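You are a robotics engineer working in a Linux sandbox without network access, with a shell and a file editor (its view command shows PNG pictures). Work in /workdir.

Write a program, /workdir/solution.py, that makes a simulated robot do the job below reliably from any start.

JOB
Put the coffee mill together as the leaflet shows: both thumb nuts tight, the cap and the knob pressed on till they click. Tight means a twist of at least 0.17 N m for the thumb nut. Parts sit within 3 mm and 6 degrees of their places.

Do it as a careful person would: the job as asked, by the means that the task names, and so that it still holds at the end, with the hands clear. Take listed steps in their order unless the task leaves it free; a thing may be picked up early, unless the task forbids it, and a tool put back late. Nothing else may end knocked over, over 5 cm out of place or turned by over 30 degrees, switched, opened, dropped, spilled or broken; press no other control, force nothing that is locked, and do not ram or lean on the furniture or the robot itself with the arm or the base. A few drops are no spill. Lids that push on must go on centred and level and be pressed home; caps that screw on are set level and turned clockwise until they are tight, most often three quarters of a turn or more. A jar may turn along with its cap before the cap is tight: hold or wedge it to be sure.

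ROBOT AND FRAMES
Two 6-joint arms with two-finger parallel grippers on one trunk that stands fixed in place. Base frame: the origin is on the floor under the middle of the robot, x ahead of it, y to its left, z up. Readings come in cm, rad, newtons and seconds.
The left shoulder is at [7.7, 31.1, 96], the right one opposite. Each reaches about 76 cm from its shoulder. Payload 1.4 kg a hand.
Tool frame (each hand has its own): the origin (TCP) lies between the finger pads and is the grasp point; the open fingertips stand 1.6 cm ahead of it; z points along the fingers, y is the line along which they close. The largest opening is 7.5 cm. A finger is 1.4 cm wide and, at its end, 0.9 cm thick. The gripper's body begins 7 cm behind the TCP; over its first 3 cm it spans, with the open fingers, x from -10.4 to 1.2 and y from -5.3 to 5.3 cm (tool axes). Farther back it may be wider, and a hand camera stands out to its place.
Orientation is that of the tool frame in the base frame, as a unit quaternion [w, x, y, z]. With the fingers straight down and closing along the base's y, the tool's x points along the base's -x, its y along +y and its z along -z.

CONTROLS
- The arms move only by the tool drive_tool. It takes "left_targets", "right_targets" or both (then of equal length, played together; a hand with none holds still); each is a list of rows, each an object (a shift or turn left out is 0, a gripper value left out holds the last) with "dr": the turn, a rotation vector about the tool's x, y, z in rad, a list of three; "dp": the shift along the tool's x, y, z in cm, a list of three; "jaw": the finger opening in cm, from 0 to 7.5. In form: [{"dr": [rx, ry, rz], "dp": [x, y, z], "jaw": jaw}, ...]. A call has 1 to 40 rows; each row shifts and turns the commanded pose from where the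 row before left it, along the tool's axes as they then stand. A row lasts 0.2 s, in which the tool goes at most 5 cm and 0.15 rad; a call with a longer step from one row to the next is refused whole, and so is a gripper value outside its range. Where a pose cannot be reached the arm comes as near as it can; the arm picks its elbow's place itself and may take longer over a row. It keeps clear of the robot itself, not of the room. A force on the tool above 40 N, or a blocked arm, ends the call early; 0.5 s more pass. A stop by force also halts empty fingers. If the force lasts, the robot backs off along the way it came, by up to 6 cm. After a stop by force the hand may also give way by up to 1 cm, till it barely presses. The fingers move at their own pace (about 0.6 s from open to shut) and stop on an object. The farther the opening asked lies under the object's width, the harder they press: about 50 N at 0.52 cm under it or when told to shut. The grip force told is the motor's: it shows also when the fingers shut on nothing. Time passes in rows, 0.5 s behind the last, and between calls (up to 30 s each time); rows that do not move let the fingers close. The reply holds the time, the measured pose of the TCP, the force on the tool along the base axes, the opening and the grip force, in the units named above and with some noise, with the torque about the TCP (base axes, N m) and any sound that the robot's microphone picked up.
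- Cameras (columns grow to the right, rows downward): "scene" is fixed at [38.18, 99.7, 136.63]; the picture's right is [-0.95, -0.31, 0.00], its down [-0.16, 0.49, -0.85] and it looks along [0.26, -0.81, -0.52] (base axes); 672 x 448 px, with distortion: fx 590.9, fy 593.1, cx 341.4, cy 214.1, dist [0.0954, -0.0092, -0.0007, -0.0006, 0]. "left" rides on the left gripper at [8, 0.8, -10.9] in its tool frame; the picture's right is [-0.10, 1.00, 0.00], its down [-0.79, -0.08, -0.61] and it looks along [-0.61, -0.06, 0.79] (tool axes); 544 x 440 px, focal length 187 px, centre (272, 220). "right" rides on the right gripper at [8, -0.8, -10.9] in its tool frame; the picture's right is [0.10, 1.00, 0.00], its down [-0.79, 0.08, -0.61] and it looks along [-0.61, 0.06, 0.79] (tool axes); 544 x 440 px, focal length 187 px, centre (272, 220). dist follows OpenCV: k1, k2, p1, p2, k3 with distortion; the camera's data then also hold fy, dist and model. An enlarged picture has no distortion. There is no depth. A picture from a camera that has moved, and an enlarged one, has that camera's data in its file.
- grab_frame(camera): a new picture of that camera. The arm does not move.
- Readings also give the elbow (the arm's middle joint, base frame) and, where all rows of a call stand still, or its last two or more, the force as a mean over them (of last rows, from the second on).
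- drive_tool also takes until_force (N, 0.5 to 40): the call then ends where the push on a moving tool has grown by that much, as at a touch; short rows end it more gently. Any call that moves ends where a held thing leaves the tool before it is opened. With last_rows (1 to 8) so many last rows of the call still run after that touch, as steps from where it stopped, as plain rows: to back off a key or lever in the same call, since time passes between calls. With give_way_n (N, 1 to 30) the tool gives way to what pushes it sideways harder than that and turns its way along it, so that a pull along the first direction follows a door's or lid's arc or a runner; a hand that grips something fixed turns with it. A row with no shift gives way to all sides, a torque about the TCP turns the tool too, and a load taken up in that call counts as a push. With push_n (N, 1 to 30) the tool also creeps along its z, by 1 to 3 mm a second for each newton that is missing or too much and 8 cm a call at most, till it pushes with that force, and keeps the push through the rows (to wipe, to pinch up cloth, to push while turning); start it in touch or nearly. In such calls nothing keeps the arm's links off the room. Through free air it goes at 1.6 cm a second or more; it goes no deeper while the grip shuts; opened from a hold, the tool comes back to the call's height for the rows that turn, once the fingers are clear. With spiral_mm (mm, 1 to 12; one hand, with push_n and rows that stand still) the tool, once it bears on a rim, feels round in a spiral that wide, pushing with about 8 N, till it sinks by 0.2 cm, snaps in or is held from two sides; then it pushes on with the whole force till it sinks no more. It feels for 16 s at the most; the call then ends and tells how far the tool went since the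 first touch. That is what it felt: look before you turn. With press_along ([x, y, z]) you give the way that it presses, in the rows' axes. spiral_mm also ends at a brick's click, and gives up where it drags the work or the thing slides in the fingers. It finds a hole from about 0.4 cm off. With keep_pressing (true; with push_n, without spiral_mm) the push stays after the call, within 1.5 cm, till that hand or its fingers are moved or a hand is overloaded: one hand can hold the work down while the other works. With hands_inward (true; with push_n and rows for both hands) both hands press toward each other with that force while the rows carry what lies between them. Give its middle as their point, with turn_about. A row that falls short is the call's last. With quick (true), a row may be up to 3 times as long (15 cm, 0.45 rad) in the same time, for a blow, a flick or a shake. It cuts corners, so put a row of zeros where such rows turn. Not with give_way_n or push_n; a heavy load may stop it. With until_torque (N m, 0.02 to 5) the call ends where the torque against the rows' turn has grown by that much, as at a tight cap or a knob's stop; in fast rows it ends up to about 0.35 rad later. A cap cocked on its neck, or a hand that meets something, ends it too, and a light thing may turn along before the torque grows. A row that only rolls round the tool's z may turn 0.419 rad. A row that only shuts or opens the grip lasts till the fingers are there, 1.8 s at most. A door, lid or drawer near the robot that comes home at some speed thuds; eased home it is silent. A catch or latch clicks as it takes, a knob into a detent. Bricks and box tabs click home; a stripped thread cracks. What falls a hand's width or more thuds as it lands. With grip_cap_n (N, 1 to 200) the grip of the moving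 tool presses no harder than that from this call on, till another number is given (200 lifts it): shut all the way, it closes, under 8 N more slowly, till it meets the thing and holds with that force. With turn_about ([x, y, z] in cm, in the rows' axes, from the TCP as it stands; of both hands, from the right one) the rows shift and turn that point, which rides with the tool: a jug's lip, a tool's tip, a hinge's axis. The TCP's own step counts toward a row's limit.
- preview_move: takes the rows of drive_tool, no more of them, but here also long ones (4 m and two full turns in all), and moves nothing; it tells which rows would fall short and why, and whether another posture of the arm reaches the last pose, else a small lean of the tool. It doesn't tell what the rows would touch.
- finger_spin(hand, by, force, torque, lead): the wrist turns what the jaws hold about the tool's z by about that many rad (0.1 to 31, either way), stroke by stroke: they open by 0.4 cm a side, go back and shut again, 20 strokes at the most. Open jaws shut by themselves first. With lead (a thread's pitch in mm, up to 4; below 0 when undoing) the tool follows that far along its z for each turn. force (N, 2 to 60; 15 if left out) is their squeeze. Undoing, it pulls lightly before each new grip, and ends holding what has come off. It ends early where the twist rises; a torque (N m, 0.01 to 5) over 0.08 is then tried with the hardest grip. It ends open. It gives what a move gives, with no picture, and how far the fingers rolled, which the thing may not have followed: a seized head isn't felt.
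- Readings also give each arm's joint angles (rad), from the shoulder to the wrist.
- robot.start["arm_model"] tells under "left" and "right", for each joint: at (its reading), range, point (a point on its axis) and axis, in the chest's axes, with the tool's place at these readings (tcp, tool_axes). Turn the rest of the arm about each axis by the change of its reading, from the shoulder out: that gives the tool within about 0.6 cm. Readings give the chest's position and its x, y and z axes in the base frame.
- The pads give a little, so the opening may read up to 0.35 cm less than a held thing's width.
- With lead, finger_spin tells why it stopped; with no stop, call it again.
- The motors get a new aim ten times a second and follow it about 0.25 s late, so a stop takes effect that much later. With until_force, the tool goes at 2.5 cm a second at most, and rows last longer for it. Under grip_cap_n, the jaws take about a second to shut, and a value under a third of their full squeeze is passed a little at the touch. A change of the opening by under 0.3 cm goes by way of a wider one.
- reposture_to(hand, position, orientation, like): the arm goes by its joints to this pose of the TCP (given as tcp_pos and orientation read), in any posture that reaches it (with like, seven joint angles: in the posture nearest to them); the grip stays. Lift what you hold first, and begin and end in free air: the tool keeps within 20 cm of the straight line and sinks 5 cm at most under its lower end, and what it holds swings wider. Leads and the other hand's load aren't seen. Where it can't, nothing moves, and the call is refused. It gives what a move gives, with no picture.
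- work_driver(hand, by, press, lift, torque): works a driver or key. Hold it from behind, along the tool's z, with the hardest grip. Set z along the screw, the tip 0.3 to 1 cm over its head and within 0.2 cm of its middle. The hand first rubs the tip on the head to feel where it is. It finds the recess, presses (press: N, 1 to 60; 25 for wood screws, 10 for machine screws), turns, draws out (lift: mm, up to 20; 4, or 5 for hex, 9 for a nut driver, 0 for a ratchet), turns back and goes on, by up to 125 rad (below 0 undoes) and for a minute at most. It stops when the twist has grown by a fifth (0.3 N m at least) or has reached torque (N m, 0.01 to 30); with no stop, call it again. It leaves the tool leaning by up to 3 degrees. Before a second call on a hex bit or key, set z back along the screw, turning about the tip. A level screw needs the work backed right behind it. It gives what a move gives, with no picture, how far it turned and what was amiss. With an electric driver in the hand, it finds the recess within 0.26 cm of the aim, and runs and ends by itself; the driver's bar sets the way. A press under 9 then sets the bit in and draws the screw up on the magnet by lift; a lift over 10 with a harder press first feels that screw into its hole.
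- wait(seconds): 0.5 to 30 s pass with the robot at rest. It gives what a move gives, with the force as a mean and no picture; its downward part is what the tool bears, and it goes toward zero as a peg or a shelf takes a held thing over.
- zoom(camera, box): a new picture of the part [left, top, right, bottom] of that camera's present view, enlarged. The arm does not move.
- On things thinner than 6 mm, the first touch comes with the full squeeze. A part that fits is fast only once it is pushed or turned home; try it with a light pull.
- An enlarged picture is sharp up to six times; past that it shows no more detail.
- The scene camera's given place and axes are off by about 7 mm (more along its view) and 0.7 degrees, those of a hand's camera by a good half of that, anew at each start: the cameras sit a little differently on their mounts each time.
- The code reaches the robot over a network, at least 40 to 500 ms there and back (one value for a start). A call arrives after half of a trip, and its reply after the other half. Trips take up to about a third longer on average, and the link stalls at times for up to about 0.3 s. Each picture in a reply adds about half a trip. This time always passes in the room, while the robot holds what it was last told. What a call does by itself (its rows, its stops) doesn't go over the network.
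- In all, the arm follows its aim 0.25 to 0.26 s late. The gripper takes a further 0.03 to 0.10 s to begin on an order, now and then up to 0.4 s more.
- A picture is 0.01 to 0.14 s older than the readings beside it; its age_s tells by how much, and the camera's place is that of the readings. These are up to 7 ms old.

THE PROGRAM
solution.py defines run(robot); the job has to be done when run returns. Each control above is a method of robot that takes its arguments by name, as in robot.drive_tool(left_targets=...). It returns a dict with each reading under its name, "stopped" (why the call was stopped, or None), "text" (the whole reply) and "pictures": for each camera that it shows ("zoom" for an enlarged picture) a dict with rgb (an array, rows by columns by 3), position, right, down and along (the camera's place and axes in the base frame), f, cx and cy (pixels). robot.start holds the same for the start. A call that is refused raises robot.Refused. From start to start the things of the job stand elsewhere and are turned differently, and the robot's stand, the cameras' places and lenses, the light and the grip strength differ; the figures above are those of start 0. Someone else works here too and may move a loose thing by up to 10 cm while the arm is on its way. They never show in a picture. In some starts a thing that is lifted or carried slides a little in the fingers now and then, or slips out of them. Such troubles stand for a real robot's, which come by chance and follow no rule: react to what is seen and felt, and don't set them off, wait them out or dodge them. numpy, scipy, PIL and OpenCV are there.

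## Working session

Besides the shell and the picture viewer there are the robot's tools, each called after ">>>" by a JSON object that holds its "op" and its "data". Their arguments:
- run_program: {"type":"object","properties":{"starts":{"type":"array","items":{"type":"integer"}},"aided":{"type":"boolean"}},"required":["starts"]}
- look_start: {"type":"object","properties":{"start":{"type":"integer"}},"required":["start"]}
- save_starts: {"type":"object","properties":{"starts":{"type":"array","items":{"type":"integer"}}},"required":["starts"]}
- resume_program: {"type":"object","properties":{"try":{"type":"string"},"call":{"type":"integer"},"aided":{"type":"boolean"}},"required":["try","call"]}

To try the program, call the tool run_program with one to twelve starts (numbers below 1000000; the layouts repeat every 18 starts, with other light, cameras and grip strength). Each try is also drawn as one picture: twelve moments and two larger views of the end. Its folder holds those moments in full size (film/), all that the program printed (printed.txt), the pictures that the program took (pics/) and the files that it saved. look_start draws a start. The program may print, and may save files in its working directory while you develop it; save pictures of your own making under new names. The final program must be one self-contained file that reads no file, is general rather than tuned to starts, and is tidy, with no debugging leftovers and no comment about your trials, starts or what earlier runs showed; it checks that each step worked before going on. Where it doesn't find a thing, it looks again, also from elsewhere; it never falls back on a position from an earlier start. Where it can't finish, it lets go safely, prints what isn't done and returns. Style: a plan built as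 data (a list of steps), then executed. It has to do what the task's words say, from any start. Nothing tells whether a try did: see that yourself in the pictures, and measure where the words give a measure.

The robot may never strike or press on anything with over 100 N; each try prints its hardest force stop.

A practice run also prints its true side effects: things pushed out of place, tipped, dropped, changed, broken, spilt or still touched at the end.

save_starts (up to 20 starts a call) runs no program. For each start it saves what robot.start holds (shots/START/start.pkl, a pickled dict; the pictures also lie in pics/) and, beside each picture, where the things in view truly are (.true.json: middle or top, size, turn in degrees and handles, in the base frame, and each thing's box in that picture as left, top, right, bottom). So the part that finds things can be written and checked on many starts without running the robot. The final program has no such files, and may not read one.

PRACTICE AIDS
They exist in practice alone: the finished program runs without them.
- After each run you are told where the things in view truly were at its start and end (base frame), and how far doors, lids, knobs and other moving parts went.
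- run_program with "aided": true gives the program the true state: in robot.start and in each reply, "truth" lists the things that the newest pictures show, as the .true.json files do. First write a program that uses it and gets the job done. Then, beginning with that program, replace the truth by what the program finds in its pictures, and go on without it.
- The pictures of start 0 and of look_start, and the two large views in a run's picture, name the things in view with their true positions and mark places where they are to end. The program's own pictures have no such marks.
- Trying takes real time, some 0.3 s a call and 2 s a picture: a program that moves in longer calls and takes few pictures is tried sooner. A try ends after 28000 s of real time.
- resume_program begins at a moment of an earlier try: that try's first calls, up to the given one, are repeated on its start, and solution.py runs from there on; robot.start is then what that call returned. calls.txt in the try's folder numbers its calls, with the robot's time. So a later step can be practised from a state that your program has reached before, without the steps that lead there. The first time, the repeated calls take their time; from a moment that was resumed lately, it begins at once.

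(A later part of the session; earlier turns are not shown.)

```bash
cd /workdir; ls; wc -l src/*; cat build.py
```

```text
G1.pkl
P1.pkl
Q1.pkl
__pycache__
build.py
cal0.pkl
cal1.pkl
cal12.pkl
cal15.pkl
cal2.pkl
cal4.pkl
cal6.pkl
cal9.pkl
dev0.py
devhook.py
devlib.py
devmore.py
dry.py
ed.py
exp
fr_012_start3.pkl
fr_013_start3.pkl
fr_014_start14.pkl
fr_014_start3.pkl
ideal.py
kin.py
ld.py
lg.sh
m1.py
m10.py
m11.py
m12.py
m13.py
m2.py
m3.py
m4.py
m5.py
m6.py
m7.py
m8.py
m9.py
mont.py
off.py
pics
plot.py
rep.py
rp.py
runs
shapes0.py
shapes1.py
shapes2.py
shots
solution.py
src
src_ctx10a
src_ctx12a
src_ctx13a
src_ctx3
src_ctx5
src_ctx6
src_ctx7
src_ctx9a
st.py
start0
survey.pkl
t1.py
t10.py
t2.py
t3.py
t4.py
t5.py
t6.py
t7.py
t8.py
t9.py
truth0.pkl
v
   224 src/a_geom.py
   251 src/b_fit.py
   169 src/c_parts.py
   402 src/d_arm.py
    62 src/e_search.py
   192 src/f_bench.py
   228 src/g_room.py
    69 src/h_scout.py
   177 src/i_hands.py
   245 src/j_fit.py
   220 src/k_steps.py
    53 src/z_run.py
  2292 total
import glob,sys
src=''.join(open(f).read() for f in sorted(glob.glob('/workdir/src/*.py')))
if len(sys.argv)>1:
    src+='\n\nDEV_ARGS=%r\n'%(sys.argv[2:],)+open('/workdir/devhook.py').read()
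open('/workdir/solution.py','w').write(src)
```

```bash
cd /workdir; cat src/a_geom.py src/c_parts.py
```

```text
import contextlib
import functools
import heapq
import itertools
import math
import re
from dataclasses import dataclass

import cv2
import numpy as np
from scipy.spatial.transform import Rotation

cv2.setNumThreads(1)


# ---------------------------------------------------------------- poses (cm, rad, 4 x 4 matrices)

UP = np.array([0.0, 0.0, 1.0])
DEG = math.pi / 180


def norm(v):
    return float(np.linalg.norm(v))


def unit(v):
    return np.asarray(v, float) / norm(v)


def wrap(angle, period=2 * math.pi):
    return (angle + period / 2) % period - period / 2


def rot(vector):
    return cv2.Rodrigues(np.asarray(vector, float))[0]


def rotvec(matrix):
    return Rotation.from_matrix(matrix).as_rotvec()


def pose(position=(0, 0, 0), turn=None):
    """A pose from a position and either a rotation matrix or an angle about the vertical."""
    T = np.eye(4)
    T[:3, 3] = position
    if turn is not None:
        T[:3, :3] = turn if np.ndim(turn) else rot(UP * turn)
    return T


def inv(T):
    return pose(-T[:3, :3].T @ T[:3, 3], T[:3, :3].T)


def apply(T, points):
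    return np.asarray(points, float) @ T[:3, :3].T + T[:3, 3]


def from_twist(x):
    return pose(x[:3], rot(x[3:]))


def to_twist(T):
    return np.r_[T[:3, 3], rotvec(T[:3, :3])]


def shifted(T, shift):
    return pose(T[:3, 3] + shift, T[:3, :3])


def turned(T, vector, about):
    """T turned by a rotation vector (base axes) about a point."""
    R = rot(vector)
    return pose(R @ (T[:3, 3] - about) + about, R @ T[:3, :3])


def yaw_of(T):
    return math.atan2(T[1, 0] - T[0, 1], T[0, 0] + T[1, 1])


def lean_of(T):
    return math.acos(np.clip(T[2, 2], -1, 1))


def leaning(heading, lean):
    """The turn that tips an upright axis toward a heading."""
    return rot(UP * heading) @ rot([0, lean, 0])


def releaning(T, heading, lean):
    """The turn of a pose whose axis is tipped anew, toward a heading, and not rolled meanwhile."""
    return leaning(heading, lean) @ leaning(math.atan2(T[1, 2], T[0, 2]), lean_of(T)).T @ T[:3, :3]


def tool_pose(position, heading, tilt):
    """Fingers leaning forward by tilt toward the heading, closing along a level line."""
    return pose(position, leaning(heading, -tilt) @ np.diag([-1.0, 1.0, -1.0]))


def finger_pose(point, position, heading, tilt):
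    """The tool pose that has a point of the tool at a position."""
    T = tool_pose((0, 0, 0), heading, tilt)
    return shifted(T, position - apply(T, point))


def heading_of(tool):
    return math.atan2(-tool[0, 1], tool[1, 1])


# ---------------------------------------------------------------- shapes

def loft(rings):
    """A closed solid through rings of points, from the bottom ring out, up and in to the top ring."""
    rings = np.asarray(rings, float)
    m, n = rings.shape[:2]
    points = np.vstack([rings.reshape(-1, 3), rings[0].mean(0), rings[-1].mean(0)])
    i = np.arange(n)
    j = (i + 1) % n
    faces = [np.c_[j, i, np.full(n, m * n)], np.c_[i + (m - 1) * n, j + (m - 1) * n, np.full(n, m * n + 1)]]
    for k in range(0, (m - 1) * n, n):
        faces += [np.c_[i + k, j + k, j + k + n], np.c_[i + k, j + k + n, i + k + n]]
    return points, np.vstack(faces)


def circle(radius, z, n=40):
    a = np.arange(n) * 2 * math.pi / n
    return np.c_[radius * np.cos(a), radius * np.sin(a), np.full(n, z)]


def rectangle(half_x, half_y, z, corner=0.0):
    if not corner:
        return np.array([[half_x, half_y, z], [-half_x, half_y, z], [-half_x, -half_y, z], [half_x, -half_y, z]])
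    a = (np.arange(4)[:, None] + np.linspace(0, 1, 5)).ravel() * math.pi / 2
    return np.repeat(rectangle(half_x - corner, half_y - corner, z), 5, 0) + corner * np.c_[np.cos(a), np.sin(a), 0 * a]


def lathe(*profile, n=40):
    return loft([circle(r, z, n) for r, z in profile])


def block(half_x, half_y, low, high, corner=0.0, fillet=0.0):
    if not fillet:
        return loft([rectangle(half_x, half_y, z, corner) for z in (low, high)])
    arc = [(fillet * (1 - math.sin(a)), fillet * (1 - math.cos(a))) for a in np.linspace(0, math.pi / 2, 4)]
    levels = [(inset, low + rise) for inset, rise in arc] + [(inset, high - rise) for inset, rise in arc[::-1]]
    return loft([rectangle(half_x - d, half_y - d, z, max(corner - d, 0.01)) for d, z in levels])


def placed(solid, position, turn=None):
    return apply(pose(position, turn), solid[0]), solid[1]


def bounds(points):
    middle, half = (points.max(0) + points.min(0)) / 2, np.ptp(points, axis=0) / 2
    return middle, half, np.hypot(*(points - middle)[:, :2].T).max() < 1.02 * half[:2].min()


class Shape:
    """Solids, plus closed lines drawn on them, that can tell which edges a camera sees."""

    def __init__(self, solids, lines=(), crease=40 * DEG):
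        starts = np.cumsum([0] + [len(points) for points, _ in solids] + [len(line) for line in lines])
        self.points = np.vstack([points for points, _ in solids] + list(lines))
        self.faces = np.vstack([faces + start for (_, faces), start in zip(solids, starts)])
        a, b, c = self.points[self.faces].transpose(1, 0, 2)
        normals = np.cross(b - a, c - a)
        self.areas = np.linalg.norm(normals, axis=1) + 1e-12
        self.normals = normals / self.areas[:, None]
        self.levels = (self.normals * a).sum(1)
        edges = np.sort(self.faces[:, [0, 1, 1, 2, 2, 0]].reshape(-1, 2), axis=1)
        order = np.lexsort(edges.T)
        self.edges = edges[order[::2]]
        self.sides = order.reshape(-1, 2) // 3
        self.sharp = (self.normals[self.sides[:, 0]] * self.normals[self.sides[:, 1]]).sum(1) < math.cos(crease)
        loops = [start + np.arange(len(line)) for line, start in zip(lines, starts[len(solids):])]
        self.lines = np.vstack([np.zeros((0, 2), int)] + [np.c_[loop, np.roll(loop, 1)] for loop in loops])
        self.low, self.high = self.points.min(0), self.points.max(0)
        self.middle = (self.low + self.high) / 2
        self.reach = float(np.linalg.norm(self.points - self.middle, axis=1).max())
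        self.bounds = [bounds(points) for points, _ in solids]

    def distance(self, points):
        """How far each point lies outside the boxes and upright cylinders round the solids."""
        nearest = np.full(len(points), np.inf)
        for middle, half, is_round in self.bounds:
            gaps = np.abs(points - middle) - half
            if is_round:
                gaps[:, :2] = np.c_[np.hypot(*(points - middle)[:, :2].T) - half[0], np.full(len(points), -9.0)]
            nearest = np.minimum(nearest, np.linalg.norm(np.maximum(gaps, 0), axis=1) + np.minimum(gaps.max(1), 0))
        return nearest

    def resting(self, spot, turn):
        """The pose in which the shape, so turned, rests on a floor with its middle over a spot."""
        return pose(spot - turn @ self.middle * [1, 1, 0] - UP * (self.points @ turn[2]).min(), turn)

    def skin(self, spacing):
        """Points on the surface, about a spacing apart."""
        rng = np.random.default_rng(0)
        count = int(2 * self.areas.sum() / spacing ** 2)
        faces = self.faces[rng.choice(len(self.faces), count, p=self.areas / self.areas.sum())]
        points = np.vstack([self.points, (self.points[faces] * rng.dirichlet(np.ones(3), count)[..., None]).sum(1)])
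        return points[np.unique(np.round(points / spacing), axis=0, return_index=True)[1]]

    def edges_from(self, eye):
        front = (self.normals @ eye > self.levels)[self.sides]
        return np.vstack([self.edges[(front[:, 0] != front[:, 1]) | (self.sharp & front[:, 0])], self.lines])

    def hides(self, eye, points, slack=0.08):
        """Which of the points lie behind this shape, seen from the eye."""
        rays = points - eye
        lengths = np.linalg.norm(rays, axis=1)
        rays = rays / lengths[:, None]
        along = rays @ (self.middle - eye)
        near = np.flatnonzero(norm(self.middle - eye) ** 2 - along ** 2 < self.reach ** 2)
        hidden = np.zeros(len(points), bool)
        front = self.normals @ eye > self.levels
        if len(near) and front.any():
            a, b, c = (self.points[self.faces[front]] - eye).transpose(1, 0, 2)
            d = rays[near]
            ray, face = np.nonzero((d @ np.cross(a, b).T <= 0) & (d @ np.cross(b, c).T <= 0) & (d @ np.cross(c, a).T <= 0))
            normals = self.normals[front][face]
            depth = (normals * a[face]).sum(1) / np.minimum((normals * d[ray]).sum(1), -1e-9)
            hidden[near[ray[(depth > 0) & (depth < lengths[near[ray]] - slack)]]] = True
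        return hidden


# ---------------------------------------------------------------- what the things look like

OPEN = 7.5
WIDE, SNUG = 2.4, 1.2   # by how much the fingers open round a part: where it stands free, and where room is short
TABLE = 74.0
TRAY_FLOOR = 0.5
MILL_TOP = 9.45
POCKET_FLOOR = 7.9
STUD_X, STUD_TOP = 6.0, 11.22
SPINDLE_COLLAR, SPINDLE_SHOULDER, SPINDLE_LENGTH = 1.7, 12.85, 13.8
CRANK_PIN_X, CRANK_BAR, CRANK_PIN_TOP = 7.15, 0.95, 2.75


def pin(radius, low, high):
    return lathe((radius, low), (radius, high - 0.11), (radius - 0.11, high), n=16)


def front_line(half_x, low, high, y):
    return np.array([[half_x, y, low], [-half_x, y, low], [-half_x, y, high], [half_x, y, high]])


def round_shape(profile, hole=None, crease=40):
    return Shape([lathe(*profile, n=32)], [circle(hole, profile[-1][1], 32)] if hole else [], crease * DEG)


def mill_shape():
    levels = ((7.5, 5.5, 1.0), (7.5, 5.5, MILL_TOP), (2.26, 2.26, MILL_TOP), (2.26, 2.26, POCKET_FLOOR))
    studs = [placed(pin(0.25, MILL_TOP, STUD_TOP), (x, 0, 0)) for x in (STUD_X, -STUD_X)]
    return Shape([block(8.5, 6.5, 0, 1.0, 1.2, 0.13), loft([rectangle(*level) for level in levels])] + studs,
                 [front_line(3.01, 1.3, 5.1, -5.5), front_line(3.53, 6.49, 8.53, -5.52), circle(0.46, POCKET_FLOOR, 20)])


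def drawer_shape():
    levels = ((2.87, 4.3, 0.02, 0.3), (2.87, 4.3, 3.55, 0.3), (2.51, 3.94, 3.55, 0.05), (2.51, 3.94, 0.4, 0.05))
    knob = lathe((0.7, -2.67), (0.9, -2.47), (0.9, -1.75), (0.49, -1.46), (0.49, -0.76), n=20)
    return Shape([placed(loft([rectangle(*level) for level in levels]), (0, 4.3, 0)),
                  placed(block(3.49, 0.38, 0, 4.3, 0.15, 0.14), (0, -0.38, 0)),
                  placed(knob, (0, 0, 2.16), rot([-math.pi / 2, 0, 0]))])


def spindle_shape():
    shaft = loft([rectangle(0.4, 0.4, 2.12), rectangle(0.4, 0.4, SPINDLE_SHOULDER - 0.11), rectangle(0.3, 0.3, SPINDLE_SHOULDER)])
    return Shape([shaft, pin(0.3, SPINDLE_SHOULDER, SPINDLE_LENGTH), lathe((0.8, SPINDLE_COLLAR), (0.8, 2.12), n=24),
                  lathe((0.3, 0), (0.41, 0.11), (0.41, SPINDLE_COLLAR), n=16)])


def cone_shape():
    profile = ((1.365, 0), (1.365, 0.1), (0.89, 2.47), (0.89, 3.47), (0.78, 3.58))
    return Shape([lathe(*profile, n=32)], [rectangle(0.425, 0.425, 3.58)], 50 * DEG)


def ring_shape():
    return Shape([block(2.2, 2.2, 0, 1.52, 0.16, 0.15),
                  lathe((2.15, 1.52), (2.15, 2.82), (2.0, 2.97), (1.59, 2.97), (1.59, 0.01), n=32)])


def hopper_shape():
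    cup = lathe((2.62, 0), (2.62, 1.65), (2.95, 3.3), (2.95, 5.49), (2.68, 5.49), (2.35, 0.5), n=32)
    return Shape([block(7.3, 1.1, 0, 0.34), cup], [circle(0.36, 0.34, 16) + [x, 0, 0] for x in (STUD_X, -STUD_X)])


def crank_shape():
    hub = lathe((1.0, 0), (1.08, 0.08), (1.08, 1.22), (1.0, 1.3), n=24)
    return Shape([hub, placed(block(3.63, 0.635, 0.35, CRANK_BAR, 0.3), (4.33, 0, 0)),
                  placed(pin(0.345, CRANK_BAR, CRANK_PIN_TOP), (CRANK_PIN_X, 0, 0))], [rectangle(0.42, 0.42, 1.3)], 60 * DEG)


# Sections of a finger: z, near x, far x, inner y, outer y at the near and the far side. As it looks, and the room that it needs.
FINGER_LOOK = ((-6.6, 0.57, -7.9, 0.58, 2.68, 1.5), (-5.4, 0.57, -7.04, 0.58, 2.53, 1.5),
               (-1.06, 0.545, -3.01, 0.07, 0.74, 0.74), (1.6, 0.52, -0.65, 0.0, 0.285, 0.285))
FINGER_BULK = ((-5.7, 0.7, -10.0, 0.0, 2.6, 2.0), (1.0, 0.7, -2.0, 0.0, 1.1, 1.1), (1.6, 0.7, -0.7, 0.0, 0.9, 0.9))


def hand_shape(jaw, sections=FINGER_LOOK):
    """Both fingers in the tool frame, at an opening."""
    finger = np.array([[[near, inner, z], [near, outer, z], [far, far_outer, z], [far, inner, z]]
                       for z, near, far, inner, outer, far_outer in sections]) + [0, jaw / 2, 0]
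    return Shape([loft(finger), loft((finger * [1, -1, 1])[:, ::-1])], crease=130 * DEG)


MILL = mill_shape()
TRAY = Shape([block(12.97, 16.02, 0, 0.93, 1.36, 0.11)])
TRAY_WALLS = Shape([block(13, 16, 0, TRAY_FLOOR)] + [placed(block(0.4, 16, 0, 0.93), (x, 0, 0)) for x in (12.6, -12.6)]
                   + [placed(block(13, 0.4, 0, 0.93), (0, y, 0)) for y in (15.6, -15.6)])
STANDS = {"spindle": Shape([lathe((0.9, 0), (0.9, SPINDLE_COLLAR), n=24)]),
          "coil spring": Shape([lathe((0.5, 0), (0.5, 0.9), n=16)]),
          "crank": Shape([placed(block(0.5, 1.6, -1.0, high), (x, 0, 0)) for x, high in ((0, 0), (6.5, 0.35))])}
PALM = Shape([placed(block(4.9, 7.0, -10.0, -5.7), (-3.6, 0, 0)), placed(block(3.2, 3.2, -26.0, -10.0), (-4.4, 0, 0))])
HAND_BULK = Shape([placed(block(5.8, 5.4, -10.0, -6.3), (-4.6, 0, 0)), placed(block(3.6, 3.6, -27.0, -10.0), (-4.4, 0, 0)),
                   placed(block(4.2, 2.2, -14.0, -9.7), (5.4, 0, 0))])
ROBOT_BODY = Shape([block(17.0, 60, 0, 86)] + [placed(lathe((8, 86), (8, 99), n=16), (6, y, 0)) for y in (30, -30)])
FINGER_CORNER = np.array([0.4, 0.0, 1.6])       # the lowest point of a finger that leans forward
FINGER_NOSE = np.array([-0.65, 0.0, 1.6])       # and its foremost one
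FINGER_PAD = np.array([0.05, 0.0, 1.3])         # where it holds a part that has toppled


@dataclass(eq=False)
class Kind:
    """A sort of part. Its frame has the origin at its foot, on the axis along which it is fitted."""

    name: str
    shape: Shape
    period: int         # degrees of turn after which it looks the same; 0 if round
    colour: tuple       # log of red over green and of blue over green, in white light
    grip: tuple         # where the fingers' lowest corners go
    width: float        # between the pads
    weight: float       # N
    headings: tuple = (0,)      # degrees, from which the hand may take it
    tilts: tuple = (20, 25, 30, 35, 40, 45, 50)
    leans: tuple = ()   # degrees, by which its axis may lean when it has toppled
    brim: tuple = ()    # height and width of the brim by which a flat part is turned over
    count: int = 1

    def skin(self):
        return self.shape.skin(0.45)

    def holds(self, toppled):
        """The tool poses, in the part's frame, that grip it: from the side and above or, if it has toppled, from all round."""
        if not toppled:
            return [finger_pose(FINGER_CORNER, self.grip - rot(UP * heading * DEG) @ [0.15, 0, 0], heading * DEG, tilt * DEG)
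                    for heading in self.headings for tilt in self.tilts]
        by_the_ends = [pose(self.shape.middle, rot(UP * angle * DEG) @ rot([flip * DEG, 0, 0])) @ pose(-FINGER_PAD)
                       for angle in (0, 5, 10) for flip in (90, -90)]
        point = self.brim[0] * UP if self.brim else self.grip + 0.5 * UP
        return [finger_pose(FINGER_PAD, point, heading * DEG, tilt * DEG)
                for heading in self.headings for tilt in range(-180, 180, 5)] + by_the_ends * (not self.period)

    def width_in(self, hold, toppled):
        if abs(hold[2, 1]) > 0.5:
            return self.shape.high[2]
        return self.brim[1] if toppled and self.brim else self.width

    def twins(self, T):
        """The poses that look the same as T."""
        return [T @ pose(turn=angle * DEG) for angle in range(0, 360, self.period or 15)]

    def swung(self, T):
        """T and, for the crank, whose far end moves much with a small turn, the poses turned a little from it."""
        return [T @ pose(turn=angle * DEG) for angle in ((0, 4, -4, 9, -9) if self.name == "crank" else (0,))]

    def colour_gap(self, hue):
        """The distance of a hue from the kind's, which may look paler or deeper by the light."""
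        colour = np.array(self.colour, float)
        depth = np.clip(hue @ colour / (colour @ colour + 1e-9), 0.65, 1.6)
        return np.linalg.norm(hue - np.multiply.outer(depth, colour), axis=-1)


KINDS = {kind.name: kind for kind in (
    Kind("grounds cup", drawer_shape(), 360, (0.35, -0.72), (0, 2.55, 2.65), 5.74, 0.7, (90,), (45,)),
    Kind("hopper", hopper_shape(), 180, (0.6, -0.6), (0, 0, 3.3), 5.9, 2.0, range(0, 180, 15), range(25, 61, 5)),
    Kind("crank", crank_shape(), 360, (0.06, -0.12), (0, 0, 0.35), 2.15, 0.7, (-22, -11, 0, 11, 22, 169, 180, 191)),
    Kind("spindle", spindle_shape(), 90, (0.05, -0.1), (0, 0, 6.5), 0.8, 0.65, leans=(92,)),
    Kind("ring burr", ring_shape(), 90, (0, -0.04), (0, 0, 2.0), 4.3, 1.9, range(0, 90, 15), leans=(90, 180)),
    Kind("hopper cover", round_shape(((2.6, 0), (2.6, 0.58), (3.0, 0.58), (3.0, 0.88), (1.2, 1.0), (1.2, 2.08)), 0.6),
         0, (0.07, -0.12), (0, 0, 1.35), 2.4, 0.5, leans=(180,), brim=(0.7, 6.0)),
    Kind("cone burr", cone_shape(), 90, (0.1, -0.2), (0, 0, 2.45), 1.78, 0.55, range(0, 90, 15), leans=(98, 180)),
    Kind("setting ring", round_shape(((1.7, 0), (1.7, 1.05), (1.55, 1.2)), 0.6, 50), 0, (-0.53, -0.92), (0, 0, 0.4), 3.4, 0.2),
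    Kind("crank knob", round_shape(((1.0, 0), (1.0, 0.8), (1.4, 1.6), (1.4, 2.8), (1.155, 3.3), (0.6, 3.55)), crease=70),
         0, (1.0, -0.15), (0, 0, 1.45), 2.8, 0.15, leans=(90,)),
    Kind("thumb nut", round_shape(((0.85, 0), (0.85, 0.56), (1.175, 0.56), (1.175, 1.59)), 0.32),
         0, (0.23, -0.8), (0, 0, 0.6), 2.35, 0.35, leans=(60, 90, 180), count=2),
    Kind("coil spring", round_shape(((0.72, 0), (0.82, 0.1), (0.82, 2.2), (0.74, 2.3)), 0.65, 60),
         0, (0.07, -0.1), (0, 0, 0.6), 1.65, 0.0, leans=(90,)),
    Kind("spindle cap", round_shape(((0.9, 0), (0.9, 1.19), (0.7, 1.56))),
         0, (0.17, -0.8), (0, 0, 0.42), 1.8, 0.2, leans=(90, 118, 180)),
)}
```

```bash
cd /workdir; cat src/b_fit.py src/e_search.py src/f_bench.py
```

```text
# ---------------------------------------------------------------- fitting shapes to pictures

def spread(shift, turn):
    """Information matrix for standard deviations of shift (cm) and turn (degrees) along a body's own axes."""
    return np.diag(np.r_[np.broadcast_to(shift, 3), np.broadcast_to(turn, 3) * DEG] ** -2.0)


class Body:
    """A pose in its parent's frame, or in the base frame, with an optional shape."""

    def __init__(self, name, shape=None, T=None, parent=None):
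        self.name, self.shape, self.parent = name, shape, parent
        self.T = np.eye(4) if T is None else T

    def chain(self):
        return [self] + (self.parent.chain() if self.parent else [])

    @property
    def world(self):
        return self.parent.world @ self.T if self.parent else self.T

    @property
    def place(self):
        return self.world[:3, 3]

    def attach(self, parent):
        T = self.world
        self.parent, self.T = parent, inv(parent.world) @ T if parent else T


class Picture:
    """An undistorted picture taken by a camera body, with its colour gradients."""

    def __init__(self, data, camera):
        self.camera, self.rgb, self.f = camera, data["rgb"], float(data["f"])
        self.centre = np.array([data["cx"] - 0.5, data["cy"] - 0.5])
        self.size = np.array(self.rgb.shape[1::-1])
        self.smooth = cv2.GaussianBlur(self.rgb.astype(np.float32), (0, 0), 0.8)
        self.gx = cv2.Sobel(self.smooth, -1, 1, 0, scale=1 / 8)
        self.gy = cv2.Sobel(self.smooth, -1, 0, 1, scale=1 / 8)
        self.grain = float(np.quantile(np.linalg.norm(self.gx[::3, ::3], axis=2), 0.3))
        self.maps = {}

    def pixels(self, local):
        return self.centre + self.f * local[..., :2] / np.maximum(local[..., 2:], 0.5)

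    def project(self, points):
        return self.pixels(apply(inv(self.camera.world), points))

    def inside(self, uv, margin=3):
        return ((uv > margin) & (uv < self.size - 1 - margin)).all(-1)

    @staticmethod
    def read(image, uv):
        return cv2.remap(image, uv.astype(np.float32), None, cv2.INTER_LINEAR, borderMode=cv2.BORDER_REPLICATE)

    def strength(self, rise, brightness):
        ratio = np.maximum(rise, 0) / (1.2 * self.grain + 0.25 + 0.008 * brightness)
        return ratio ** 2 / (ratio ** 2 + 2)

    def crossings(self, uv, normals, width):
        """The sharp edges along short lines through the points: their offsets and strengths."""
        steps = np.arange(-width - 3, width + 4)
        line = uv[:, None] + steps[:, None] * normals[:, None]
        side = 1.5 * normals[:, None, ::-1] * [1, -1]
        gx, gy = (sum(self.read(g, line + k * side) for k in (-1, 0, 1)) / 3 for g in (self.gx, self.gy))
        nx, ny = normals.T[:, :, None, None].astype(np.float32)
        across = np.linalg.norm(gx * nx + gy * ny, axis=2)
        along = np.linalg.norm(gy * nx - gx * ny, axis=2)[:, 3:-3]
        mid, before, after = across[:, 3:-3], across[:, 2:-4], across[:, 4:-2]
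        rise = mid - np.minimum(across[:, :-6], across[:, 6:]) - 1.2 * along
        weight = self.strength(rise, self.read(self.smooth, line[:, 3:-3]).mean(2)) * ((mid >= before) & (mid > after))
        weight *= self.inside(line[:, 3:-3], 1) * (0.4 + 0.6 * mid / (mid.max(1, keepdims=True) + 1e-6))
        offset = steps[3:-3] + np.clip(0.5 * (before - after) / np.minimum(before - 2 * mid + after, -1e-6), -0.5, 0.5)
        best = np.argsort(-weight, axis=1)[:, :5]
        return np.take_along_axis(offset, best, 1), np.take_along_axis(weight, best, 1)

    def edge_maps(self, slack):
        """For eight directions, how strong an edge lies within slack pixels of each pixel."""
        if not self.maps:
            xx, xy, yy = (self.gx ** 2).sum(2), (self.gx * self.gy).sum(2), (self.gy ** 2).sum(2)
            size = np.sqrt(xx + yy)
            rise = size - cv2.morphologyEx(size, cv2.MORPH_OPEN, np.ones((7, 7), np.uint8))
            strong = self.strength(0.7 * rise, self.smooth.mean(2))
            angle = np.arctan2(2 * xy, xx - yy)
            self.maps[0] = [(255 * strong * np.clip(4 * np.cos(angle - k * math.pi / 4) - 2.6, 0, 1)).astype(np.uint8)
                            for k in range(8)]
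        if slack not in self.maps:
            disc = cv2.getStructuringElement(cv2.MORPH_ELLIPSE, (2 * slack + 1,) * 2)
            self.maps[slack] = [cv2.blur(cv2.dilate(layer, disc), (slack | 1,) * 2) for layer in self.maps[0]]
        return np.asarray(self.maps[slack])

    def near_edge(self, uv, radius):
        """Which of the pixels have a clear edge within the radius."""
        distance = cv2.distanceTransform((self.edge_maps(1).max(0) < 150).astype(np.uint8), cv2.DIST_L2, 3)
        return distance[tuple(np.clip(uv, 0, self.size - 1).astype(int).T[::-1])] < radius


class Outline:
    """Points spread evenly over those edges of a body that a picture should show."""

    def __init__(self, picture, body, others=(), count=250):
        self.picture, self.body = picture, body
        shape, eye = body.shape, picture.camera.place
        view = inv(picture.camera.world) @ body.world
        ends = shape.points[shape.edges_from(inv(view)[:3, 3])]
        depths = apply(view, ends)[..., 2:]
        ends = ends + (ends[:, ::-1] - ends) * np.clip((4 - depths) / (np.abs(depths[:, ::-1] - depths) + 1e-9), 0, 1)
        uv = picture.pixels(apply(view, ends))
        lengths = np.linalg.norm(uv[:, 1] - uv[:, 0], axis=1) * (depths > 4).any(1)[:, 0]
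        lengths *= ((uv.max(1) > 0) & (uv.min(1) < picture.size)).all(1)
        total = np.cumsum(lengths) + 1e-9
        marks = np.arange(0.5, total[-1], max(2.5, total[-1] / (4 * count)))
        which = np.searchsorted(total, marks)
        a, b = ends[which, 0], ends[which, 1]
        points = a + ((total[which] - marks) / lengths[which])[:, None] * (b - a)
        keep = np.flatnonzero(picture.inside(picture.pixels(apply(view, points))))
        for other in [body] + [o for o in others if o is not body]:
            if len(keep):
                back = inv(other.world)
                keep = keep[~other.shape.hides(apply(back, eye), apply(back @ body.world, points[keep]))]
        if len(keep) > count:
            keep = keep[np.linspace(0, len(keep) - 1, count).astype(int)]
        self.points = points[keep]
        self.tangents = ((b - a) / np.linalg.norm(b - a, axis=1, keepdims=True))[keep]

    def __len__(self):
        return len(self.points)

    def project(self):
        view = inv(self.picture.camera.world) @ self.body.world
        local = apply(view, self.points)
        uv = self.picture.pixels(local)
        run = self.picture.pixels(local + 0.01 * self.tangents @ view[:3, :3].T) - uv
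        return local, uv, run[:, ::-1] * [1, -1] / (np.linalg.norm(run, axis=1, keepdims=True) + 1e-12)

    def search(self, width):
        local, self.uv, self.normals = self.project()
        self.scale = self.picture.f / max(float(np.median(local[:, 2])), 2.0)
        self.width = int(np.clip(width * self.scale, 3, 40))
        self.offsets, self.weights = self.picture.crossings(self.uv, self.normals, self.width)

    def misfit(self, sigma):
        """Per point, the softly chosen distance to an edge in pixels and the trust in it."""
        self.local, uv, _ = self.project()
        gaps = self.offsets - ((uv - self.uv) * self.normals).sum(1, keepdims=True)
        likely = self.weights * np.exp(-0.5 * (gaps / sigma) ** 2)
        total = likely.sum(1)
        return (likely * gaps).sum(1) / (total + 1e-9), total / (total + 0.15)

    def pull(self):
        """How each point's pixel distance changes with its position in the base frame."""
        depth = np.maximum(self.local[:, 2:], 0.5)
        back = -(self.normals * self.local[:, :2]).sum(1, keepdims=True) / depth
        return self.picture.f / depth * np.c_[self.normals, back] @ self.picture.camera.world[:3, :3].T

    def jacobian(self, free):
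        pull, points = self.pull(), apply(self.body.world, self.points)
        J = np.zeros((len(self), 6 * len(free)))
        for k, body in enumerate(free):
            sign = (body in self.body.chain()) - (body in self.picture.camera.chain())
            if sign:
                T = body.world
                J[:, 6 * k:6 * k + 6] = sign * np.c_[pull @ T[:3, :3], np.cross(points - T[:3, 3], pull) @ T[:3, :3]]
        return J

    def scores(self, shifts, slack):
        """Edge support for the body under each shift (base frame), with slack in cm."""
        local, _, normals = self.project()
        picture = self.picture
        maps = picture.edge_maps(int(np.clip(round(slack * picture.f / np.median(local[:, 2])), 1, 12)))
        layer = np.round(np.arctan2(normals[:, 1], normals[:, 0]) * 8 / math.pi).astype(int) % 8
        moves = (shifts @ picture.camera.world[:3, :3]).astype(np.float32)
        uv = picture.pixels(local.astype(np.float32) + moves[:, None])
        u, v = np.clip(uv + 0.5, 0, picture.size - 1).astype(int).transpose(2, 0, 1)
        return (maps[layer, v, u] * picture.inside(uv, 1)).mean(1) / 255


class Fit:
    """Moves the free bodies until the edges of the seen ones match the pictures.

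    views: (picture, body) pairs; priors: body -> (expected pose, information matrix);
    width: how far the edges may be off at first, in cm.
    """

    def __init__(self, views, priors, others=(), width=0.3):
        self.free = list(priors)
        self.covariance = np.linalg.inv(self.prior(priors)[0])
        for band in [w for w in (width, width / 3) if w > 0.1] + [0.06]:
            self.outlines = [o for o in (Outline(picture, body, others) for picture, body in views) if len(o) > 5]
            for outline in self.outlines:
                outline.search(band)
            for share in (0.5, 0.5, 0.35, 0.25, 0.18, 0.12):
                self.step(priors, share)
        self.support = {}
        for outline in self.outlines:
            trust = outline.misfit(self.noise(outline) + 0.3)[1]
            self.support.setdefault(outline.body, []).append(trust)

    @staticmethod
    def noise(outline):
        return math.hypot(0.5, 0.012 * outline.scale)

    def prior(self, priors):
        H, g = np.zeros((6 * len(self.free),) * 2), np.zeros(6 * len(self.free))
        for k, body in enumerate(self.free):
            expected, information = priors[body]
            part = slice(6 * k, 6 * k + 6)
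            H[part, part], g[part] = information, information @ to_twist(inv(body.T) @ expected)
        return H, g

    def step(self, priors, share):
        H, g = self.prior(priors)
        for outline in self.outlines:
            sigma = max(share * outline.width, self.noise(outline))
            gaps, trust = outline.misfit(sigma)
            J = outline.jacobian(self.free)
            weights = trust / sigma ** 2 * min(0.5, 40 / len(outline))
            H += J.T @ (J * weights[:, None])
            g += J.T @ (gaps * weights)
        self.covariance = np.linalg.inv(H)
        for body, change in zip(self.free, (self.covariance @ g).reshape(-1, 6)):
            body.T = body.T @ from_twist(change)

    def match(self, *bodies):
        """The share of the bodies' visible edges that were found, from 0 to about 0.85."""
        trust = np.concatenate([[]] + [trust for body in bodies for trust in self.support.get(body, [])])
        return float(trust.mean()) if len(trust) > 15 else 0.0

    def information(self, body):
        k = 6 * self.free.index(body)
        return np.linalg.inv(self.covariance[k:k + 6, k:k + 6])


def best_of(body, starts, attempt, riders=()):
    """Tries a fit from each first pose of a body, and leaves it and the riders as the best one has them.

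    attempt gives a score and a fit; so does this.
    """
    bodies, results = [body, *riders], []
    first = [rider.T for rider in riders]
    for start in starts:
        for each, T in zip(bodies, [start] + first):
            each.T = T
        results.append((*attempt(), [each.T for each in bodies]))
    score, fit, poses = max(results, key=lambda result: result[0], default=(0.0, None, [body.T] + first))
    for each, T in zip(bodies, poses):
        each.T = T
    return score, fit


# ---------------------------------------------------------------- finding things in a picture

def level_grid(middle, radius, step):
    a = np.arange(-radius, radius + 1e-6, step)
    return np.stack(np.meshgrid(a, a, [0.0]), -1).reshape(-1, 3) + middle


def hues(colours):
    return np.log((colours[..., [0, 2]] + 4) / (colours[..., 1:2] + 4))


def search(picture, shape, spots, turns, slack, others=(), keep=6):
    """The poses, among all spots and turns, at which the shape's edges find most support; the best first."""
    probe, found = Body("probe", shape), []
    cells = np.unique(np.floor((spots - spots.min(0)) / 14), axis=0, return_inverse=True)[1].ravel() if len(spots) else []
    for cell in set(cells):
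        group = spots[cells == cell]
        middle = group[np.argmin(np.linalg.norm(group - group.mean(0), axis=1))]
        for turn in turns:
            probe.T = shape.resting(middle, turn)
            outline = Outline(picture, probe, others, 70)
            if len(outline) > 12:
                scores = outline.scores(group - middle, slack)
                for _ in range(3):
                    best = np.argmax(scores)
                    found.append((scores[best], shifted(probe.T, group[best] - middle)))
                    scores[np.linalg.norm(group - group[best], axis=1) < 3 * slack] = 0
    chosen = []
    for _, T in sorted(found, key=lambda entry: -entry[0]):
        if len(chosen) < keep and all(size_of(gap_between(T, other), shape.reach) > 4 * slack for other in chosen):
            chosen.append(T)
    return chosen


def yaws(middle, span, step):
    """Turns about the vertical, in degrees."""
    return [rot(UP * angle * DEG) for angle in np.arange(middle - span / 2, middle + span / 2, step)]


def in_sight(eye, points, screens):
    """Those of the points that none of the screens hides from the eye."""
    for screen in screens:
        back = inv(screen.world)
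        points = points[~screen.shape.hides(apply(back, eye), apply(back, points))]
    return points


def share_in_sight(eye, part, screens):
    """How much of that side of a part which faces the eye is not hidden by other things."""
    facing = in_sight(eye, apply(part.world, part.kind.skin), [part])
    return len(in_sight(eye, facing, screens)) / max(len(facing), 1)


def colour_gap(picture, part, others):
    """How far the colour seen on a part is from that of its kind."""
    uv = picture.project(in_sight(picture.camera.place, apply(part.world, part.kind.skin), {part, *others}))
    uv = uv[picture.inside(uv)]
    if len(uv) < 5:
        return math.inf
    return part.kind.colour_gap(np.median(hues(picture.read(picture.smooth, uv[None])[0]), axis=0))


# ---------------------------------------------------------------- what is known about the work bench

GOOD_MATCH, FAIR_MATCH = 0.68, 0.55
COLOUR_TOLERANCE = 0.25


class Part(Body):
    def __init__(self, kind, T):
        super().__init__(kind.name, kind.shape, T)
        self.kind, self.width = kind, kind.width
        self.seat = None    # the seat that it is in, or on its way into
        self.toppled = lean_of(T) > 30 * DEG
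        self.seen_from = T[:3, 3] + UP
        self.clicked = False


class Bench:
    """The mill, the trays and the parts, as the hand cameras have seen them."""

    def __init__(self, robot):
        self.left, self.right = self.arms = Arm(robot, "left"), Arm(robot, "right")
        self.left.other, self.right.other = self.right, self.left
        self.mill, self.trays, self.parts, self.stands = None, [], [], []

    @property
    def solids(self):
        return [self.mill] * bool(self.mill) + self.parts + self.stands

    @property
    def screens(self):
        """Everything that may hide something from a camera."""
        return self.solids + [body for arm in self.arms for body in (arm.fingers, arm.palm)]

    def on_floor(self, spots):
        """The spots moved up or down on to the mill, tray or table beneath them."""
        spots = np.array(spots, float).reshape(-1, 3)
        spots[:, 2] = TABLE
        for tray in self.trays:
            spots[(np.abs(apply(inv(tray.world), spots)) < TRAY.high)[:, :2].all(1), 2] += TRAY_FLOOR
        spots[(np.abs(apply(inv(self.mill.T), spots))[:, :2] < (7.5, 5.5)).all(1), 2] += MILL_TOP
        return spots

    def beside_mill(self, arm):
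        return self.mill.place + (0, math.copysign(27, arm.base[1]), 0)

    def place_camera(self, arm):
        """Finds from the sight of its own fingers where a camera sits on its hand."""
        picture, nominal = arm.picture(apply(arm.T, (0, 0, -1.0)), 4.6), arm.mount
        shifts = np.vstack([level_grid(UP * z, 1.2, 0.15) for z in np.arange(-1.6, 1.7, 0.2)])
        scores = Outline(picture, arm.fingers, [arm.palm], 120).scores(shifts @ arm.T[:3, :3].T, 0.1)
        arm.camera.T = shifted(nominal, -shifts[np.argmax(scores)])
        fit = Fit([(picture, arm.fingers)], {arm.camera: (nominal, spread([0.4, 0.4, 0.6], 0.3))}, [arm.palm])
        if fit.match(arm.fingers) < FAIR_MATCH:
            arm.camera.T = nominal
            raise Trouble(f"the {arm.side} camera does not make out its fingers")

    def find_mill(self, arm):
        """Searches the whole view for the mill. The first sight of it fixes the frame for both arms."""
        picture, prior, screens = arm.picture(), arm.prior(), [arm.fingers, arm.palm]
        spots = level_grid((arm.base[0] + 48, 0, TABLE), 36, 0.6)
        spots = spots[picture.inside(picture.project(spots), 30) & (np.abs(spots[:, 0] - arm.base[0] - 48) < 22)]
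        probe = Body("mill", MILL)

        def attempt():
            priors = {arm.tool: prior, probe: (probe.T, spread([5, 5, 0.01], [0.01, 0.01, 10]))}
            for width in (1.6, 0.5):
                fit = Fit([(picture, probe)], priors, screens, width)
            return fit.match(probe), fit

        if best_of(probe, search(picture, MILL, spots, yaws(-90, 110, 8), 0.7, screens, 8), attempt, [arm.tool])[0] < 0.62:
            arm.tool.T = prior[0]
            raise Trouble("the mill is not to be seen")
        self.mill = self.mill or Body("mill", MILL, pose(probe.place, yaw_of(probe.T)))
        arm.tool.T = self.mill.T @ inv(probe.T) @ arm.T
        arm.learn(Fit([(picture, self.mill)], {arm.tool: prior}, screens))
        self.focus_on_mill(arm)

    def focus_on_mill(self, arm):
        arm.learn(Fit([(arm.picture(self.mill.place + 6 * UP, 10), self.mill)], {arm.tool: arm.prior()}, self.screens))

    def orient(self, arm):
        """Takes a picture and learns from the mill and the trays in it where the hand truly is, and if the mill has shifted."""
        picture, prior, mill = arm.picture(), arm.prior(), self.mill.T
        marks, doubt = [self.mill] + self.trays, np.linalg.inv(prior[1])
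        width = float(np.clip(2 * math.sqrt(doubt[:3, :3].trace() + 400 * doubt[3:, 3:].trace()), 0.5, 2.0))
        rng, results = np.random.default_rng(0), []

        def attempt(tool, place, band, freedom=1.0):
            arm.tool.T, self.mill.T = tool, place
            priors = {arm.tool: prior, self.mill: (place, spread([0.03 * freedom] * 2 + [1e-4], [1e-4, 1e-4, 0.3 * freedom]))}
            for band in [band] + [0.4] * (band > 0.9 or bool(results)):
                fit = Fit([(picture, mark) for mark in marks], priors, self.screens, band)
            worst = min([fit.match(mark) for mark in marks if sum(map(len, fit.support.get(mark, []))) > 100], default=1)
            results.append((fit.match(*marks) - max(0.0, FAIR_MATCH - worst) - 0.1 * (freedom > 1), fit, arm.T, self.mill.T))
            return results[-1][0]

        guesses = [prior[0] @ from_twist(1.5 * bool(k) * rng.multivariate_normal(np.zeros(6), doubt)) for k in range(12)]
        if not any(attempt(tool, mill, width + 0.1 * k) > GOOD_MATCH for k, tool in enumerate(guesses)) and self.trays:
            arm.tool.T = prior[0]
            if max(result[0] for result in results) < 0.6:
                turns = yaws(yaw_of(mill) / DEG, 64, 8)
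                for place in search(picture, MILL, level_grid(mill[:3, 3], 12, 0.6), turns, 0.7, [arm.fingers, arm.palm], 4):
                    attempt(prior[0], place, 1.6, 40)
        score, fit, arm.tool.T, self.mill.T = max(results, key=lambda result: result[0])
        if score < 0.5:
            arm.tool.T, self.mill.T = prior[0], mill
            raise Trouble(f"the {arm.side} camera does not make out the mill and the trays")
        arm.learn(fit)
        return picture

    def find_tray(self, arm):
        """Searches the arm's side of the mill for a tray."""
        picture = self.orient(arm)
        spots = level_grid(self.beside_mill(arm), 12, 0.5)
        spots = spots[picture.inside(picture.project(spots), 80)]
        tray = Body("tray", TRAY)

        def attempt():
            for width in (1.2, 0.4):
                fit = Fit([(picture, tray), (picture, self.mill)],
                          {arm.tool: arm.prior(), tray: (tray.T, spread([2, 2, 0.01], [0.01, 0.01, 5]))}, self.screens, width)
            arm.tool.T = arm.prior()[0]
            return fit.match(tray), fit

        if best_of(tray, search(picture, TRAY, spots, yaws(-90, 70, 2.5), 0.5, self.screens, 5), attempt)[0] < 0.62:
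            raise Trouble(f"no tray is to be seen on the {arm.side}")
        tray.T = pose((*tray.place[:2], TABLE), yaw_of(tray.T))
        self.trays.append(tray)
        return tray

    def fit_resting(self, part, picture, width):
        """Fits a part that rests on a level floor; tells how well its edges and its colour agree."""
        turn = [2, 2, 10] if part.toppled else [0.1, 2 if part.name == "crank" else 0.1, 10 if part.kind.period else 0.01]
        axes = np.kron(np.eye(2), part.T[:3, :3] if part.toppled else np.eye(3))
        fit = Fit([(picture, part)], {part: (part.T, axes.T @ spread([0.6, 0.6, width / 6], turn) @ axes)}, self.screens, width)
        return fit.match(part) - 2 * max(0.0, colour_gap(picture, part, self.screens) - COLOUR_TOLERANCE), fit

    def candidates(self, kind, lean, picture, middle, radius):
        """The few likeliest poses round a place for a part whose axis leans by so many degrees, as parts."""
        shape = kind.shape
        period = 360 if lean % 180 else kind.period * (kind.name not in ("spindle", "cone burr"))
        slack = 0.3 if period and shape.reach > 4 else 0.17
        turns = [leaning(yaw, lean * DEG) for yaw in np.arange(0, max(period, 1) * DEG, 1.6 * slack / shape.reach)]
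        spots = self.on_floor(level_grid(middle, radius, 1.3 * slack))
        if kind.name == "crank":
            spots = np.vstack([spots, spots + UP])
        uv = picture.project(spots + apply(shape.resting(0 * UP, turns[0]), shape.middle))
        keep = picture.inside(uv, 5)
        keep &= kind.colour_gap(hues(picture.smooth[tuple(np.clip(uv, 0, picture.size - 1).astype(int).T[::-1])])) < 2.7 * COLOUR_TOLERANCE
        keep &= picture.near_edge(uv, 0.6 * min(shape.high - shape.low) * picture.f / norm(middle - picture.camera.place))
        others = [body for body in self.solids if body.name != kind.name + " stand"]
        for body in others:
            keep &= body.shape.distance(apply(inv(body.world), spots + 0.6 * UP)) > 0.5
        parts = [Part(kind, T) for T in search(picture, shape, spots[keep], turns, slack, self.screens, 10)]
        parts = [part for part in parts if share_in_sight(picture.camera.place, part, self.screens) > 0.55][:6]
        scores = {part: self.fit_resting(part, picture, 2 * slack)[0] for part in parts}
        parts = [part for part in parts if scores[part] > 0.5
                 and all(body.shape.distance(apply(inv(body.world) @ part.T, [shape.middle])) > 0.1 for body in others)]
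        return sorted(parts, key=scores.get, reverse=True)[:3]

    def find_part(self, arm, kind, leans, picture, middle, radius):
        """Searches round a place for a part not yet known, and checks it in enlarged pictures."""
        scores = {}
        for lean in leans:
            for part in self.candidates(kind, lean, picture, middle, radius):
                if (score := self.examine(arm, part, 0.3, range(0, 360, 30) if lean % 180 else (0,))) > FAIR_MATCH:
                    scores[part] = score - 0.08 * part.toppled
                    break
        part = max(scores, key=scores.get, default=None)
        if part:
            part.seen_from = arm.camera.place
            self.add(part)
        return part

    def add(self, part):
        """Notes a part and, at the first sight of it, the stand that it has on its tray."""
        self.parts.append(part)
        if part.name in STANDS and not any(stand.name == part.name + " stand" for stand in self.stands):
            self.stands.append(Body(part.name + " stand", STANDS[part.name], part.T))

    def examine(self, arm, part, width, angles=(0,)):
        """Fits a resting part to an enlarged picture of it, trying it turned by each of the angles (degrees)."""
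        first, middle = part.T, apply(part.T, part.shape.middle)
        picture = arm.picture(middle, part.shape.reach + 0.6)
        if part.name in ("spindle", "cone burr") and not part.toppled:
            angles = 0, 30, -30
        starts = [turned(first, angle * DEG * UP, middle) for angle in angles]
        score, _ = best_of(part, starts, lambda: self.fit_resting(part, picture, width))
        part.T = min(part.kind.twins(part.T), key=lambda twin: norm(gap_between(first, twin)[3:]))
        return score
```

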